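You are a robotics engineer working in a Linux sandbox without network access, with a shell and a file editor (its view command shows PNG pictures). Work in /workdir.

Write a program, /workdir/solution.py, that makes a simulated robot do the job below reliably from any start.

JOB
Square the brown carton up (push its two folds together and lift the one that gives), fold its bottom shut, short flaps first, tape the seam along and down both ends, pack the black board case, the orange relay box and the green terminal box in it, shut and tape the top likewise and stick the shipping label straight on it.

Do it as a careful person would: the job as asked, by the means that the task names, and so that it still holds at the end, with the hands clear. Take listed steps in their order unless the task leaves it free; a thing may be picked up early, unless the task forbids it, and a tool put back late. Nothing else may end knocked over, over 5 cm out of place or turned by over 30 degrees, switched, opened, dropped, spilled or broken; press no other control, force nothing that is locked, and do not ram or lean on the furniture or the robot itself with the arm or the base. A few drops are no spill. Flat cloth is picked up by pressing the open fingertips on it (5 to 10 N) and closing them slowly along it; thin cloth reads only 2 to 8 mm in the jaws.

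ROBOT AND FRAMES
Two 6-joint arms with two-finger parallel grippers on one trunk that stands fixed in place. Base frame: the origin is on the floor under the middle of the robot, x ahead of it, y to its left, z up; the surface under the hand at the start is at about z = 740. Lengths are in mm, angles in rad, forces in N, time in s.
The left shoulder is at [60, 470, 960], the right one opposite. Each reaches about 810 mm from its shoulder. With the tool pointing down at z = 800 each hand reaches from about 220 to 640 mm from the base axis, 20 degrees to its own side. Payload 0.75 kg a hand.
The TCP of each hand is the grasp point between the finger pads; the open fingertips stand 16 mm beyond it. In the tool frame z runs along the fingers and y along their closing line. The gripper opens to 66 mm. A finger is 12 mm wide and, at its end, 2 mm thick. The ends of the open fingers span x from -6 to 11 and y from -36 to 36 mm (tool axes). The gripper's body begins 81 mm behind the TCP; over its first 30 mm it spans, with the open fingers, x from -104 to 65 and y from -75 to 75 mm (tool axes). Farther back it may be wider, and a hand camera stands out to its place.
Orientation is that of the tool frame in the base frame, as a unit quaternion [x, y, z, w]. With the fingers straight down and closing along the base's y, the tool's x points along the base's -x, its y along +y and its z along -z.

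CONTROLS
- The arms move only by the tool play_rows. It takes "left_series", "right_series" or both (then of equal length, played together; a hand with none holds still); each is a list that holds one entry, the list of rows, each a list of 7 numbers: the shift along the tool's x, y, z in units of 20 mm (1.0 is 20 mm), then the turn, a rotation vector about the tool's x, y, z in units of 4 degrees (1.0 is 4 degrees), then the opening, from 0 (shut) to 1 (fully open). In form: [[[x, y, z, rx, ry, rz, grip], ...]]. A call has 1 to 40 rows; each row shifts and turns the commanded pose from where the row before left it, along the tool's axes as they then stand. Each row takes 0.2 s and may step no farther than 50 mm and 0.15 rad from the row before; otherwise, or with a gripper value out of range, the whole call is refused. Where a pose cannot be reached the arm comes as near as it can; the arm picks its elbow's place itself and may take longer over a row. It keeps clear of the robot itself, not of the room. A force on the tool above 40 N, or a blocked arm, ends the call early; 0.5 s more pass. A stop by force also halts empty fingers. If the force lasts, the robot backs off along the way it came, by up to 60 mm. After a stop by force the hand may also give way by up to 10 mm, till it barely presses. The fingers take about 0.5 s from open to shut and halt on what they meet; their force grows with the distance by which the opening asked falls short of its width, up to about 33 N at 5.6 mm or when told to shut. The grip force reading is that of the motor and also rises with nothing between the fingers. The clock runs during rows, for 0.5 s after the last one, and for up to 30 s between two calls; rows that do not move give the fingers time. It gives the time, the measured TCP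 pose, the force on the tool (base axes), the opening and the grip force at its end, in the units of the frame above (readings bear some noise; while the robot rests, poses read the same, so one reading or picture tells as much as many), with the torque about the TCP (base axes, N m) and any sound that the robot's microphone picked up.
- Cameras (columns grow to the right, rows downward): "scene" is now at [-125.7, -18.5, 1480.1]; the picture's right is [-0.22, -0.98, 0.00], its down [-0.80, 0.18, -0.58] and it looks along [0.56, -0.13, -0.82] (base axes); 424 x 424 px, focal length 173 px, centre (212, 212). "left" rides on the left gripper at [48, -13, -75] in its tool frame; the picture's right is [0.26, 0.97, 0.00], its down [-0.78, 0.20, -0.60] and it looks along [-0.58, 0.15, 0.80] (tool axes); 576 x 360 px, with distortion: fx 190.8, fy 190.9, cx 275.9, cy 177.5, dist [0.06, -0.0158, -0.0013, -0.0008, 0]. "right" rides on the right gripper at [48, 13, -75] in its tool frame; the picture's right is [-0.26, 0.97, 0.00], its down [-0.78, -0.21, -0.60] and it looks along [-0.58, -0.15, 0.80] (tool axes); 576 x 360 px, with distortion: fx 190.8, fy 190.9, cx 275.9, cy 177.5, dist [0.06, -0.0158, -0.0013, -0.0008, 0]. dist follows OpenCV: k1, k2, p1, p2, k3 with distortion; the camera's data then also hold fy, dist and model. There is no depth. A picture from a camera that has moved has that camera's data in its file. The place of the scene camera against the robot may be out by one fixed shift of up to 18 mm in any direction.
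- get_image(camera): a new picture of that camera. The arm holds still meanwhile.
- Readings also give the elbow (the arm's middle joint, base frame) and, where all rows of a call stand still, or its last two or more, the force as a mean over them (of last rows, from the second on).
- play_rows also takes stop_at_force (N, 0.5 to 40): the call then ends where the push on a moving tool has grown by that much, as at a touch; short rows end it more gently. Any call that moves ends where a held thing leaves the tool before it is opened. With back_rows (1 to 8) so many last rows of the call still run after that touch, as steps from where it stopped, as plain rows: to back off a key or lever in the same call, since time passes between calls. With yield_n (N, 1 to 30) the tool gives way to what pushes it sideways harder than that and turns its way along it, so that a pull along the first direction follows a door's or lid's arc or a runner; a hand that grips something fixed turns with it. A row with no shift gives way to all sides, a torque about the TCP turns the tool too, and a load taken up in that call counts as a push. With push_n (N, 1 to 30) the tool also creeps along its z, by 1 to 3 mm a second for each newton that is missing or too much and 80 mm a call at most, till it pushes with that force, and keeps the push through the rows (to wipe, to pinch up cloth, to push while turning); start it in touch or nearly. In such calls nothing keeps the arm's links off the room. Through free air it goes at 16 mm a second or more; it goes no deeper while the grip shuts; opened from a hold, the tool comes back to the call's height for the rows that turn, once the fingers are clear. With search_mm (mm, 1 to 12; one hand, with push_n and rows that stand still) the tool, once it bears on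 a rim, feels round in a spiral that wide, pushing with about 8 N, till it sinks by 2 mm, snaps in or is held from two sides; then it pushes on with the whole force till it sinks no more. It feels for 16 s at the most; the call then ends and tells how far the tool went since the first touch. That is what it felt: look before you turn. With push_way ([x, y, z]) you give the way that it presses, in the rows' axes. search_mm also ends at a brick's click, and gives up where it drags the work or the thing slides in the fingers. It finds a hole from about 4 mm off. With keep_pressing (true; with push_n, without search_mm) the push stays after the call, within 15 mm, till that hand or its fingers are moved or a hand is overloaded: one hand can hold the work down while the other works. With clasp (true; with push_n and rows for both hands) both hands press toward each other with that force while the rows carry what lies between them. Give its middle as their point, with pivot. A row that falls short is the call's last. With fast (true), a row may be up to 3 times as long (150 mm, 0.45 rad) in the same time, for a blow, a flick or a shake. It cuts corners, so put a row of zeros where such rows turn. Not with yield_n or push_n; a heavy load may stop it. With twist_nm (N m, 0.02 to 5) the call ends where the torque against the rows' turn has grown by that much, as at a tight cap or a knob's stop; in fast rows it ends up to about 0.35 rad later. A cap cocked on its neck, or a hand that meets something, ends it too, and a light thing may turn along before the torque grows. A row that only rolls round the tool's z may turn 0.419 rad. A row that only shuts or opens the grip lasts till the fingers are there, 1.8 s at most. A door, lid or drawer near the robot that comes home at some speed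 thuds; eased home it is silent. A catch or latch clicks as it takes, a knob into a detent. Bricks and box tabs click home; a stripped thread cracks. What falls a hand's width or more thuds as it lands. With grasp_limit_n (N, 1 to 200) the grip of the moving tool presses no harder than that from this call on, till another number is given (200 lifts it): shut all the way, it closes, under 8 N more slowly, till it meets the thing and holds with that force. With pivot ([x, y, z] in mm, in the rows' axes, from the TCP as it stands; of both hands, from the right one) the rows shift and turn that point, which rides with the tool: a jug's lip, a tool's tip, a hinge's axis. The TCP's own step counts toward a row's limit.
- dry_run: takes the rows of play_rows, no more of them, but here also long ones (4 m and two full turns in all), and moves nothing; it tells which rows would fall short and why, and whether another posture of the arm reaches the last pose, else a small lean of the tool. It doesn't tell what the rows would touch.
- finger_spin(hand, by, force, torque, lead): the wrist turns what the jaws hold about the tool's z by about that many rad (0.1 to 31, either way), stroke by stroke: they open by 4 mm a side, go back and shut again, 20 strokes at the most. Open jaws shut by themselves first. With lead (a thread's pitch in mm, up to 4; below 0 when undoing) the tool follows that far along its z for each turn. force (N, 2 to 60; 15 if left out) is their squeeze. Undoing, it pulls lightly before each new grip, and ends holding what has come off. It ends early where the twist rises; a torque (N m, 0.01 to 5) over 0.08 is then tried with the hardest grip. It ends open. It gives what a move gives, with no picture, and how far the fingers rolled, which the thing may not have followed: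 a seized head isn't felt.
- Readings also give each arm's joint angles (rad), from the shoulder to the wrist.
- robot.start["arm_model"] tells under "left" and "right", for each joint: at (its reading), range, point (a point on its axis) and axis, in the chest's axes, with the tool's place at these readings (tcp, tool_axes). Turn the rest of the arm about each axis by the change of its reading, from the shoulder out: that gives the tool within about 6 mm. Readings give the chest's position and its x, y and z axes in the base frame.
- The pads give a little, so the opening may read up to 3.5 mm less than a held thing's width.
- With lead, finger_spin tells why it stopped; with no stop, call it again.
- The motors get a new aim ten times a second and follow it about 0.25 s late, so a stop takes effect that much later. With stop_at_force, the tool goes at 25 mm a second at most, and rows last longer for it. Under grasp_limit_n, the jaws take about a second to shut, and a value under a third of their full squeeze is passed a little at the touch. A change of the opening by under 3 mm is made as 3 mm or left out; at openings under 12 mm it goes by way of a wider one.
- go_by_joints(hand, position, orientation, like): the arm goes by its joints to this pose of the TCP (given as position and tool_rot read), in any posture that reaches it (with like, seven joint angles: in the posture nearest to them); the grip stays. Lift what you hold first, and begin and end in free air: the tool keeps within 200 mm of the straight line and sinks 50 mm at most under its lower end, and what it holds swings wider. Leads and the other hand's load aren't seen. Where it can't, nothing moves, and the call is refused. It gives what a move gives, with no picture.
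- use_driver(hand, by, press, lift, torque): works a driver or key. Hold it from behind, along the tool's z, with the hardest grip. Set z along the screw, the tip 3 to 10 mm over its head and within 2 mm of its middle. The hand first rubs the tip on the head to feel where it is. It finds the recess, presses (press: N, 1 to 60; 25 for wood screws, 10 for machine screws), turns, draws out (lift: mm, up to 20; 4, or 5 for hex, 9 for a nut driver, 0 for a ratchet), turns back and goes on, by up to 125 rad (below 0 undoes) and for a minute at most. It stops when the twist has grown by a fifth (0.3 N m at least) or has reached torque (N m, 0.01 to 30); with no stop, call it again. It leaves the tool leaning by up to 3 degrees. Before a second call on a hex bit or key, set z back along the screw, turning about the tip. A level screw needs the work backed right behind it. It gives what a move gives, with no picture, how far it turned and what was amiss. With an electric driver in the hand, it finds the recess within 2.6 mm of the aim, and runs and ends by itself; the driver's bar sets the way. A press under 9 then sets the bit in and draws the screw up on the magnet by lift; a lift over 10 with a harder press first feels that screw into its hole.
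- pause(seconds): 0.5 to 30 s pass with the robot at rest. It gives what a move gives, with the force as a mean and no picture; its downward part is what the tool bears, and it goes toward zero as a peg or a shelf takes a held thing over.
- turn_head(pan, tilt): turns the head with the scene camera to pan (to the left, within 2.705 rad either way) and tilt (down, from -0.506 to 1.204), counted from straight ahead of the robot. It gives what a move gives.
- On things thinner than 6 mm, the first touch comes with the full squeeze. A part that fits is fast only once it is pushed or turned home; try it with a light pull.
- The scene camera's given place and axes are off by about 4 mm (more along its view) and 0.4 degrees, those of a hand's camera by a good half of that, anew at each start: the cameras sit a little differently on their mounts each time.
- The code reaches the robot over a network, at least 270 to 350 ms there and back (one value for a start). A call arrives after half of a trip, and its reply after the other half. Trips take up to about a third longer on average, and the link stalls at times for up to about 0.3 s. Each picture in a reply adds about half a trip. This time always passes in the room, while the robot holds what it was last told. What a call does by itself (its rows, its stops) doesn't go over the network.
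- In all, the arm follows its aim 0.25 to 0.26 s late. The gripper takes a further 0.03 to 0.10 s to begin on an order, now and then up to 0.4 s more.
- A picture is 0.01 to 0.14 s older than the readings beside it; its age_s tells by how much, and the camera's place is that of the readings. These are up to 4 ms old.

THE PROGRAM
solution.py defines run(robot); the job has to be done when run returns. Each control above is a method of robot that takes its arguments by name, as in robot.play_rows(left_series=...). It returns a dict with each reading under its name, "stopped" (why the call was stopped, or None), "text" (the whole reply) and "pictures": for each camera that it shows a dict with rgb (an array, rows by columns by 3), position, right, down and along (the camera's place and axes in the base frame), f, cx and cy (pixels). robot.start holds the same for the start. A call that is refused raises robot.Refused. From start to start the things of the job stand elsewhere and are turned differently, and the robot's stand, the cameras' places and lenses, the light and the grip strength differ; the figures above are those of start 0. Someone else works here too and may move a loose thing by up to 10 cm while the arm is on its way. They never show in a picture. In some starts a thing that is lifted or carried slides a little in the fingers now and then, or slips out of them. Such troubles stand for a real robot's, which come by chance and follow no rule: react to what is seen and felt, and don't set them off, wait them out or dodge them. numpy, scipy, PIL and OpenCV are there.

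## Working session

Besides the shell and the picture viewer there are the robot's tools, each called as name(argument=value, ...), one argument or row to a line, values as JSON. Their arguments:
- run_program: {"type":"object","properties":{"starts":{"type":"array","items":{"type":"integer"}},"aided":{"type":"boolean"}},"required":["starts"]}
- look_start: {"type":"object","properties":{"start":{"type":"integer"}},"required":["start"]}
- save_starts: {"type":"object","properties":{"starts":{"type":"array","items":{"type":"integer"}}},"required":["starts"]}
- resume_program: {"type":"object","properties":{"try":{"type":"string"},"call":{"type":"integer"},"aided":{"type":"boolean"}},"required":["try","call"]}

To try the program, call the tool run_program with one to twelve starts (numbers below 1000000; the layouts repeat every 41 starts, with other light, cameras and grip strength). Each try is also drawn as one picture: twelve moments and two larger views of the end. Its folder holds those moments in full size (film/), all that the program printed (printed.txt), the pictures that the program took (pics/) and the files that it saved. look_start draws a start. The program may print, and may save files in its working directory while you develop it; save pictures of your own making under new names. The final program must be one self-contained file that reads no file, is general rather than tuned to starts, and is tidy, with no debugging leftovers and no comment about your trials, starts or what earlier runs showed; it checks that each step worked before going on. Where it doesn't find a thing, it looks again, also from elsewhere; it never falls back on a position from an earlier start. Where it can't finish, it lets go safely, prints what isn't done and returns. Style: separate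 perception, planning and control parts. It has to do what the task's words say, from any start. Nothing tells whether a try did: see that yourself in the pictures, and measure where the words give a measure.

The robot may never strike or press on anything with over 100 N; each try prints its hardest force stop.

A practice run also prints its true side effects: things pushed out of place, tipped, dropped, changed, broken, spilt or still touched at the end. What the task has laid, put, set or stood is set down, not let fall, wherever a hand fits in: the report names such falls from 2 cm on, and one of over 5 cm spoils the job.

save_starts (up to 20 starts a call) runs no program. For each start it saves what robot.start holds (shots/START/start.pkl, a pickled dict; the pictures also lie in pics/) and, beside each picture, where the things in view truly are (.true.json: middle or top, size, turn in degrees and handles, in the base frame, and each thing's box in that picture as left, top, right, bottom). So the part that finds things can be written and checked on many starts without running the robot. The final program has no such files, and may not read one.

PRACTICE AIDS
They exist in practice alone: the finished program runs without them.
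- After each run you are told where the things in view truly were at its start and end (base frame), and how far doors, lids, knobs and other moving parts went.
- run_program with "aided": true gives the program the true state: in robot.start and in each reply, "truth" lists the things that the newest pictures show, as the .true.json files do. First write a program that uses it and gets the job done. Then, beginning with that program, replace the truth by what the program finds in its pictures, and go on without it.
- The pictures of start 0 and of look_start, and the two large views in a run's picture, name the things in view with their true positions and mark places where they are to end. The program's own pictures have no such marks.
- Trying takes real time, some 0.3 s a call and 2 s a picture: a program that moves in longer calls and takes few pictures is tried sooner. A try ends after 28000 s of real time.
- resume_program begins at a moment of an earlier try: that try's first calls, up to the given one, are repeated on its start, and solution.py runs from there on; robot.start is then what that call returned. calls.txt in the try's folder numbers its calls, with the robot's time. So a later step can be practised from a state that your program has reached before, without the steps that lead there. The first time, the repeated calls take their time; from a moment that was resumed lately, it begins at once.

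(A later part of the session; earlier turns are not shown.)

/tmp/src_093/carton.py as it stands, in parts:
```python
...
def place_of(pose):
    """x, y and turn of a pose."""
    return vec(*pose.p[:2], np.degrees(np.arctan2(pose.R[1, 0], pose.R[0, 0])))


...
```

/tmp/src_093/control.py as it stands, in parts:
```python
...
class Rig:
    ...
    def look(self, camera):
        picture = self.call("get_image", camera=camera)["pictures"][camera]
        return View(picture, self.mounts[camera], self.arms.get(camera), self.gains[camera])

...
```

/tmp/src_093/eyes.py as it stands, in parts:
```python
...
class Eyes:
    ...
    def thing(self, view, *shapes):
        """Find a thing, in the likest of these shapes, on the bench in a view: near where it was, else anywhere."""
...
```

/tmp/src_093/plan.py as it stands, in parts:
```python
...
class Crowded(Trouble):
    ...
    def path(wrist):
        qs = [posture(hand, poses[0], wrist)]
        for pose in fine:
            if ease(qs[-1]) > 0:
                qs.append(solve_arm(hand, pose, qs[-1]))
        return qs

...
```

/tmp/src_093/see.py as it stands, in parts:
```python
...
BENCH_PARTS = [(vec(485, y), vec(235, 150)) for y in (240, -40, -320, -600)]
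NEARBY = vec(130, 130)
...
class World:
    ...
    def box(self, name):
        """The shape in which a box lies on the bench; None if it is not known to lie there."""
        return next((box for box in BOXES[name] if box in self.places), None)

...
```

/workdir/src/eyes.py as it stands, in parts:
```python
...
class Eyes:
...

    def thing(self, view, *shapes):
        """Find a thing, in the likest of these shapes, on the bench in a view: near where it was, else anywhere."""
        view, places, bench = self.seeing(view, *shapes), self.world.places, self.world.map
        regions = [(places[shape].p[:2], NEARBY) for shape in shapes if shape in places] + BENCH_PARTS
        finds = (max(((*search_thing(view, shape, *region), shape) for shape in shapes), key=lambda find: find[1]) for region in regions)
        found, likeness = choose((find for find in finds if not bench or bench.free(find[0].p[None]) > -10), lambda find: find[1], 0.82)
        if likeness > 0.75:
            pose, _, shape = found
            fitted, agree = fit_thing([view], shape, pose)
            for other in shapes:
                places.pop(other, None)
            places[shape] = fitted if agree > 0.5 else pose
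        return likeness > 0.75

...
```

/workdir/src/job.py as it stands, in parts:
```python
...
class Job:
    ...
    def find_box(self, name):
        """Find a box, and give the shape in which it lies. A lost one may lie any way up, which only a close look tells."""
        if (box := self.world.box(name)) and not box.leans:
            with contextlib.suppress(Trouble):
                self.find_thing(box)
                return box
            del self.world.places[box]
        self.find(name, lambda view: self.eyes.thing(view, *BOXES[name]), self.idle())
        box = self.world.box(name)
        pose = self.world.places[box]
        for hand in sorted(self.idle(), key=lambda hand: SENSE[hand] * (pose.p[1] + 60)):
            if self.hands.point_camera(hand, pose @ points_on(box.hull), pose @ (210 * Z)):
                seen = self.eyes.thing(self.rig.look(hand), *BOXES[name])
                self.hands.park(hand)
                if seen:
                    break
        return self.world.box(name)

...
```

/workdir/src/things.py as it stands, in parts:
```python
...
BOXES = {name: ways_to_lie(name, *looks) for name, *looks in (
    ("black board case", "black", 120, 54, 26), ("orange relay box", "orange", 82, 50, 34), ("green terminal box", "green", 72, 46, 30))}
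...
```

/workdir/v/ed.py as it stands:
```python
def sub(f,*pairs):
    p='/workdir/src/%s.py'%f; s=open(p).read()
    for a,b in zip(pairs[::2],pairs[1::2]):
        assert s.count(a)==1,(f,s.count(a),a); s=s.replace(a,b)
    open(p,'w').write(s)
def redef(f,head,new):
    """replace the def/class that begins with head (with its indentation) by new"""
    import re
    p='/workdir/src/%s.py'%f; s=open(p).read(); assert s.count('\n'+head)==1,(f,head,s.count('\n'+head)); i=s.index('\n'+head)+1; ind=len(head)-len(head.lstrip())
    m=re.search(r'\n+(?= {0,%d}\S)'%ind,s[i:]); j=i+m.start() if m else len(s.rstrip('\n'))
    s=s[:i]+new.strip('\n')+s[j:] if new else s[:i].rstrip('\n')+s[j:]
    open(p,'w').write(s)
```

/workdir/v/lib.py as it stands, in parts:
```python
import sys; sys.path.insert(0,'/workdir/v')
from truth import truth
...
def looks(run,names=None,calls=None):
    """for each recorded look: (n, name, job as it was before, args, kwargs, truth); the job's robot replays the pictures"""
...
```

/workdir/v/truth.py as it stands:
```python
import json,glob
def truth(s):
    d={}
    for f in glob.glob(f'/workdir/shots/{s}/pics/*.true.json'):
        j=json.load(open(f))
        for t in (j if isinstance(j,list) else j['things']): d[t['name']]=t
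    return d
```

```bash
cd /workdir && cat runs/095_start414/printed.txt | cut -c1-200 | tail; ./lg 95 42 90 2>/dev/null | grep -v "auto pic" | cut -c1-190
```

```text
16:04:58
== 095_start414
#42 scene
*42 thing green(385 200 65) err(6 107 62) s0.77 s0.31 s0.09 s0.35 f0.00
#43 scene
*43 thing black NO s0.51 s0.37 s0.42 s0.44
#44 scene
*44 thing black NO s0.51 s0.37 s0.42 s0.44
#45 L(325 503 1269) e(-2 0 1)0
#46 L(442 46 1064) e(60 84 50)34
#47 L(383 -38 1013) e(1 0 -1)0
#48 left
*48 thing black(399 221 63) err(4 3 -0) s0.82 f0.63
#49 L(362 478 1256) e(38 -19 -11)20
#50 L(324 494 1268) e(-0 -2 1)0
#51 scene
*51 thing orange4(310 127 -146) err(4 3 -178) s0.58 s0.54 s0.67 s0.64 s0.83 f0.56
#52 L(324 494 1267) e(-0 -2 -0)0
#53 L(319 138 860) e(1 -0 -0)0
#54 left
*54 thing orange4(308 125 -148) err(2 1 180) s0.47 s0.49 s0.73 s0.73 s0.81 s0.47 s0.49 s0.74 s0.73 s0.81 s0.26 s0.55 s0.80 s0.59 s0.43 s0.00 s0.00 s0.00 s0.00 s0.00 s0.00 s0.00 s0.00 s0.00 s
#55 L(324 495 1268) e(-0 -2 1)0
! leans True
#56 scene
*56 bench near 230 left 285 leaflet (789 -175 802)
#57 scene
*57 thing orange4(309 127 -148) err(3 3 -180) s0.58 s0.54 s0.67 s0.64 s0.83 f0.56
#58 L(324 495 1269) e(-0 -1 2)0
#59 L(318 137 860) e(1 -1 -0)0
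#60 left
*60 thing orange4(308 125 -148) err(2 1 180) s0.48 s0.50 s0.74 s0.73 s0.82 s0.47 s0.50 s0.74 s0.73 s0.82 f0.97 3s
#61 L(325 498 1267) e(1 1 -0)1
#62 L(324 498 1268) e(-0 2 0)1
#63 L(308 127 877) e(0 -1 2)0
#64 L(308 128 874) e(-0 -0 -1)0
#65 scene
*65 thing orange4(309 126 -148) err(3 2 -180) s0.85 f0.57
#66 L(308 126 809) e(-0 -2 4)1 F(-5 7 21) |orange (306 123 769) y34 t37
#67 L(287 133 799) e(-1 4 -6)1 F(5 -8 -4)
#68 L(288 130 872) e(-1 2 -2)0
#69 L(324 496 1267) e(-0 -1 -1)0
#70 scene
*70 thing orange4(309 127 -145) err(3 3 -179) s0.61 s0.50 s0.62 s0.58 s0.85 f0.57
#71 L(323 496 1268) e(-2 -0 1)0
#72 L(317 136 861) e(0 -2 0)0
#73 left
*73 thing orange4(308 125 -147) err(2 1 179) s0.49 s0.48 s0.72 s0.71 s0.83 f0.96
#74 L(324 496 1266) e(0 -1 -1)0
#75 L(323 497 1268) e(-1 1 1)0
#76 L(307 127 875) e(-1 -1 0)0
#77 L(308 128 875) e(-1 -1 -0)0
#78 scene
*78 thing orange4(309 127 -145) err(3 3 -179) s0.88 f0.61
#79 L(310 128 808) e(1 -0 3)1 F(-5 6 18)
#80 L(288 134 799) e(-1 5 -5)1 F(6 -8 -5)
#81 L(288 130 874) e(-0 1 -1)1
#82 L(322 495 1268) e(-2 -1 1)0
#83 scene
*83 thing orange4(309 127 -145) err(3 4 -179) s0.62 s0.49 s0.61 s0.57 s0.85 f0.60
#84 L(322 495 1268) e(-2 -1 0)0
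#85 L(318 138 862) e(0 0 1)0
#86 left
*86 thing orange4(308 125 -146) err(2 2 180) s0.51 s0.47 s0.72 s0.70 s0.83 f0.96
#87 L(323 497 1267) e(-1 0 -0)0
#88 L(323 497 1268) e(-1 1 1)0
#89 L(308 128 876) e(-1 -1 1)0
#90 L(308 128 875) e(-1 -0 0)0
```

```bash
cd /workdir && ./lg 95 90 170 2>/dev/null | grep -v "auto pic" | grep -E "^!|^\*|^@|orange|F\(" | cut -c1-170
```

```text
*91 thing orange4(309 127 -145) err(3 4 -179) s0.88 f0.65
#92 L(307 132 798) e(-2 3 -7)1 F(1 -2 4) |green (381 90 755) y-176 t0 |orange (311 118 757) y41 t0
#93 L(288 132 800) e(-1 4 -5)1 F(6 -8 -4)
*96 thing orange(315 121 40) err(4 3 -1) s0.88 s0.45 s0.53 s0.49 s0.72 f0.78
*99 thing orange2(449 -15 1) err(138 -133 -40) s0.81 s0.26 s0.82 s0.65 s0.67 f0.00
*105 thing orange2(449 -15 1) err(138 -133 -40) NO s0.52 s0.52 s0.52 s0.55 s0.71 3s
*107 thing orange2(449 -15 1) err(138 -133 -40) NO s0.50 s0.52 s0.50 s0.50 s0.71 3s
*111 thing orange2(449 -15 1) err(138 -133 -40) NO s0.46 s0.52 s0.47 s0.43 s0.15 2s
*114 thing orange2(449 -15 1) err(138 -133 -40) NO s0.32 s0.19 s0.31 s0.04 s0.00 2s
*117 thing orange2(449 -15 1) err(138 -133 -40) NO s0.66 s0.41 s0.63 s0.03 s0.00 3s
*121 thing orange2(449 -15 1) err(138 -133 -40) NO s0.68 s0.62 s0.66 s0.34 s0.00 3s
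*124 thing orange2(449 -15 1) err(138 -133 -40) NO s0.02 s0.00 s0.51 s0.59 s0.51 3s
*127 thing orange2(449 -15 1) err(138 -133 -40) NO s0.00 s0.00 s0.01 s0.30 s0.13 3s
! at find:2235 < find_thing:2243 < nudge:2345 < move_box:2358 < survey:2315
! Trouble: the orange relay box is not to be seen
@1 find the other things (#132, 694 s, cpu 76)
*133 carton ly (466 -146 -86) a2 (0 0 -0 0) f0.98
*134 thing label(540 83 -11) s0.89 f0.93
*135 thing tape(439 -580 15) s0.92 f0.92
*136 thing green(385 90 9) err(4 0 5) s0.82 f0.32
*137 thing black(398 218 63) err(3 0 -0) s0.90 f0.51
*138 thing orange2(449 -15 1) err(138 -133 -40) NO s0.50 s0.53 s0.50 s0.50 s0.71
*139 thing orange2(449 -15 1) err(138 -133 -40) NO s0.50 s0.53 s0.50 s0.49 s0.71
*143 thing orange2(449 -15 1) err(138 -133 -40) NO s0.46 s0.51 s0.47 s0.45 s0.00
*146 thing orange2(449 -15 1) err(138 -133 -40) NO s0.33 s0.19 s0.33 s0.11 s0.00 3s
*149 thing orange2(449 -15 1) err(138 -133 -40) NO s0.67 s0.42 s0.67 s0.05 s0.00 3s
*153 thing orange2(449 -15 1) err(138 -133 -40) NO s0.63 s0.62 s0.64 s0.36 s0.00 3s
*156 thing orange2(449 -15 1) err(138 -133 -40) NO s0.00 s0.00 s0.52 s0.60 s0.52 2s
*159 thing orange2(449 -15 1) err(138 -133 -40) NO s0.00 s0.00 s0.00 s0.31 s0.13 3s
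*161 thing orange(316 121 40) err(5 3 -1) s0.88 s0.34 s0.53 s0.49 s0.72 f0.78 2s
*164 thing orange(313 120 41) err(2 2 -0) s0.84 s0.29 s0.79 s0.64 s0.67 f0.95
! leans False
*166 bench near 230 left 285 leaflet (789 -175 802)
*167 thing orange(315 121 40) err(4 3 -1) s0.89 f0.76
! now 0 [315.4 120.8 40.3]
* layout (405 -190 -68) (385 -170 -65) (385 -255 -110)
@2 square the carton up (#167, 788 s, cpu 105)
! exit
@end (#167, 788 s, cpu 105)
```

```bash
cd /workdir && grep -n "^NEARBY\|^BENCH_PARTS\|^WHOLE_BENCH" src/*.py | cut -c1-200; python3 - <<'EOF'
import sys; sys.path.insert(0,'v')
from ed import *
sub('eyes','''    def thing(self, view, *shapes):
        """Find a thing, in the likest of these shapes, on the bench in a view: near where it was, else anywhere."""''',
'''    def thing(self, view, *shapes, only=None):
        """Find a thing, in the likest of these shapes, on the bench in a view: near where it was, else anywhere; or only in a region."""''',
"""        regions = [(places[shape].p[:2], NEARBY) for shape in shapes if shape in places] + BENCH_PARTS""",
"""        regions = [only] if only else [(places[shape].p[:2], NEARBY) for shape in shapes if shape in places] + BENCH_PARTS""")
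sub('job',"""                seen = self.eyes.thing(self.rig.look(hand), *BOXES[name])
""","""                view = self.rig.look(hand)
                seen = self.eyes.thing(view, *BOXES[name], only=(pose.p[:2], NEARBY / 4)) or self.eyes.thing(view, *BOXES[name])
""")
EOF
cat > v/cl.py <<'EOF'
import sys; sys.path.insert(0,'/workdir/v')
from lib import *
for run in sys.argv[1:]:
  for n,name,job,a,k,T in looks(run,['thing']):
    if len(a)>2 and a[0].camera!='scene':
        nm=a[1].name; b=job.world.box(nm)
        if not b: continue
        pose=job.world.places[b]; t=T.get(nm)
        ok=job.eyes.thing(a[0],*BOXES[nm],only=(pose.p[:2],NEARBY/4)); b2=job.world.box(nm)
        print(run,n,nm[:6],'was',BOXES[nm].index(b),np.round(place_of(pose)),ok,'now',BOXES[nm].index(b2),np.round(place_of(job.world.places[b2])),'true',t and t.get('middle'))
EOF
timeout 200 python3 v/cl.py 095_start414 2>&1 | tail -12; grep -l "held thing left" runs/0[78]*/log.txt | tr '\n' ' '
```

```text
src/see.py:5:WHOLE_BENCH = vec(485, -180), vec(235, 570)    # its middle and half its size
src/see.py:6:BENCH_PARTS = [(vec(485, y), vec(235, 150)) for y in (240, -40, -320, -600)]
src/see.py:7:NEARBY = vec(130, 130)
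095_start414 54 orange was 4 [ 310.  127. -146.] True now 4 [ 308.  125. -148.] true None
095_start414 60 orange was 4 [ 309.  127. -148.] True now 4 [ 308.  125. -148.] true None
095_start414 73 orange was 4 [ 309.  127. -145.] True now 4 [ 308.  125. -147.] true None
095_start414 86 orange was 4 [ 309.  127. -145.] True now 4 [ 308.  125. -146.] true None
095_start414 99 orange was 0 [315. 121.  40.] True now 0 [314. 120.  41.] true None
095_start414 164 orange was 0 [316. 121.  40.] True now 0 [313. 120.  41.] true None
runs/076_start15/log.txt runs/076_start6/log.txt runs/079_start15/log.txt runs/088_start21/log.txt runs/088_start23/log.txt runs/088_start32/log.txt runs/088_start36/log.txt 
```

```bash
cd /workdir && cat > v/cl.py <<'EOF'
import sys; sys.path.insert(0,'/workdir/v')
from lib import *
run=sys.argv[1]
for n,name,job,a,k,T in looks(run,['thing']):
    if len(a)>2:
        nm=a[1].name; b=job.world.box(nm); old=job.after
        if a[0].camera!='scene' and b: pose=job.world.places[b]; ok=job.eyes.thing(a[0],*BOXES[nm],only=(pose.p[:2],NEARBY/4))
        else: ok=job.eyes.thing(a[0],*BOXES[nm])
        b2=job.world.box(nm)
        print(run,n,a[0].camera,nm[:6],ok,'now',b2 and (BOXES[nm].index(b2),np.round(place_of(job.world.places[b2]))))
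EOF
for r in 076_start15 076_start6 079_start15 088_start21 088_start23 088_start32 088_start36; do (timeout 100 python3 v/cl.py $r 2>&1 | tail -6 > /tmp/cl_$r.txt) & done; wait; cat /tmp/cl_*.txt | cut -c1-150; for r in 076_start15 076_start6 079_start15 088_start21 088_start23 088_start32 088_start36; do grep -E "^\*.* thing .*(s0\.[0-9]+ +){4}" runs/$r/log.txt | tr -s ' ' | cut -c1-100 | sed "s/^/$r /"; done
```

```text
076_start6 394 scene black  True now (0, array([410., 165., 164.]))
076_start6 397 left black  True now (0, array([413., 163., 164.]))
079_start15 107 scene orange True now (0, array([318.,  64.,  76.]))
079_start15 110 left orange True now (0, array([318.,  65.,  75.]))
088_start32 425 scene orange False now None
076_start15 *46 thing tape(465 -545 18) s0.09 s0.41 s0.42 s0.90 f0.92 3s
076_start6 *44 thing tape(448 -505 -10) s0.13 s0.41 s0.75 s0.91 f0.98 3s
076_start6 *394 thing black(410 165 164) err(-3 1 0) s0.89 s0.52 s0.66 s0.52 f0.31 
076_start6 *397 thing black(413 163 164) err(0 -1 0) s0.79 s0.37 s0.34 s0.44 s0.79 s0.37 s0.34 s0.44 s0.28 s0.3
079_start15 *46 thing tape(465 -545 18) s0.09 s0.41 s0.41 s0.90 f0.91 4s
079_start15 *107 thing orange(318 64 76) err(4 -3 0) s0.65 s0.39 s0.24 s0.50 s0.87 s0.46 s0.63 s0.52 f0.78 3s
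079_start15 *110 thing orange(318 65 75) err(4 -2 -1) s0.83 s0.29 s0.26 s0.31 f0.97 
088_start32 *425 thing orange NO s0.49 s0.10 s0.51 s0.28 s0.44 s0.11 s0.57 s0.37 s0.31 s0.10 s0.43 s0.06 s0.31 s
088_start36 *45 thing tape(499 -583 4) s0.13 s0.41 s0.43 s0.93 f0.92 4s
```

```bash
cd /workdir && ./mk final && cp solution.py /tmp/solution_096.py && rm -rf /tmp/src_096 && cp -r src /tmp/src_096 && diff solution.py /tmp/solution_093.py | grep -c '^<'; python3 -m pyflakes solution.py 2>&1 | head; grep -n "open(\|pickle\|truth\|print(" solution.py; awk '{ if (length>m) m=length } END {print m}' solution.py; python3 -c "import solution; print([b.crown for b in solution.BOXES['orange relay box']])"; head -16 solution.py
```

```text
16:06:30 2714 lines
24
python3.13: No module named pyflakes
2191:        print("Not done: " + "; ".join(self.undone) if self.undone else "The carton is packed, taped and labelled.")
2199:                print("Trouble:", trouble)
141
[array([ 0.,  0., 34.]), array([ 0.,  0., 34.]), array([ 0.,  0., 50.]), array([ 0.,  0., 50.]), array([ 0.        ,  0.        , 49.01816367])]
"""Square a flat carton up, fold and tape its bottom, pack three boxes in it, fold and tape its top, and label it.

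The parts, in their order:
  models      the arms' kinematics and the shapes of the carton, the other things and the robot;
  perception  fits those shapes to the pictures, which also calibrates the joints and the cameras;
  planning    makes the moves of each step and chooses places, grips and clear ways for them;
  control     drives the soft arms through the plans, checks each step and tries it again if it has failed.
Lengths are in mm and forces in N; joint angles are in rad, other angles in degrees.
"""
import contextlib
import copy
import dataclasses
import functools
import itertools
import types
```

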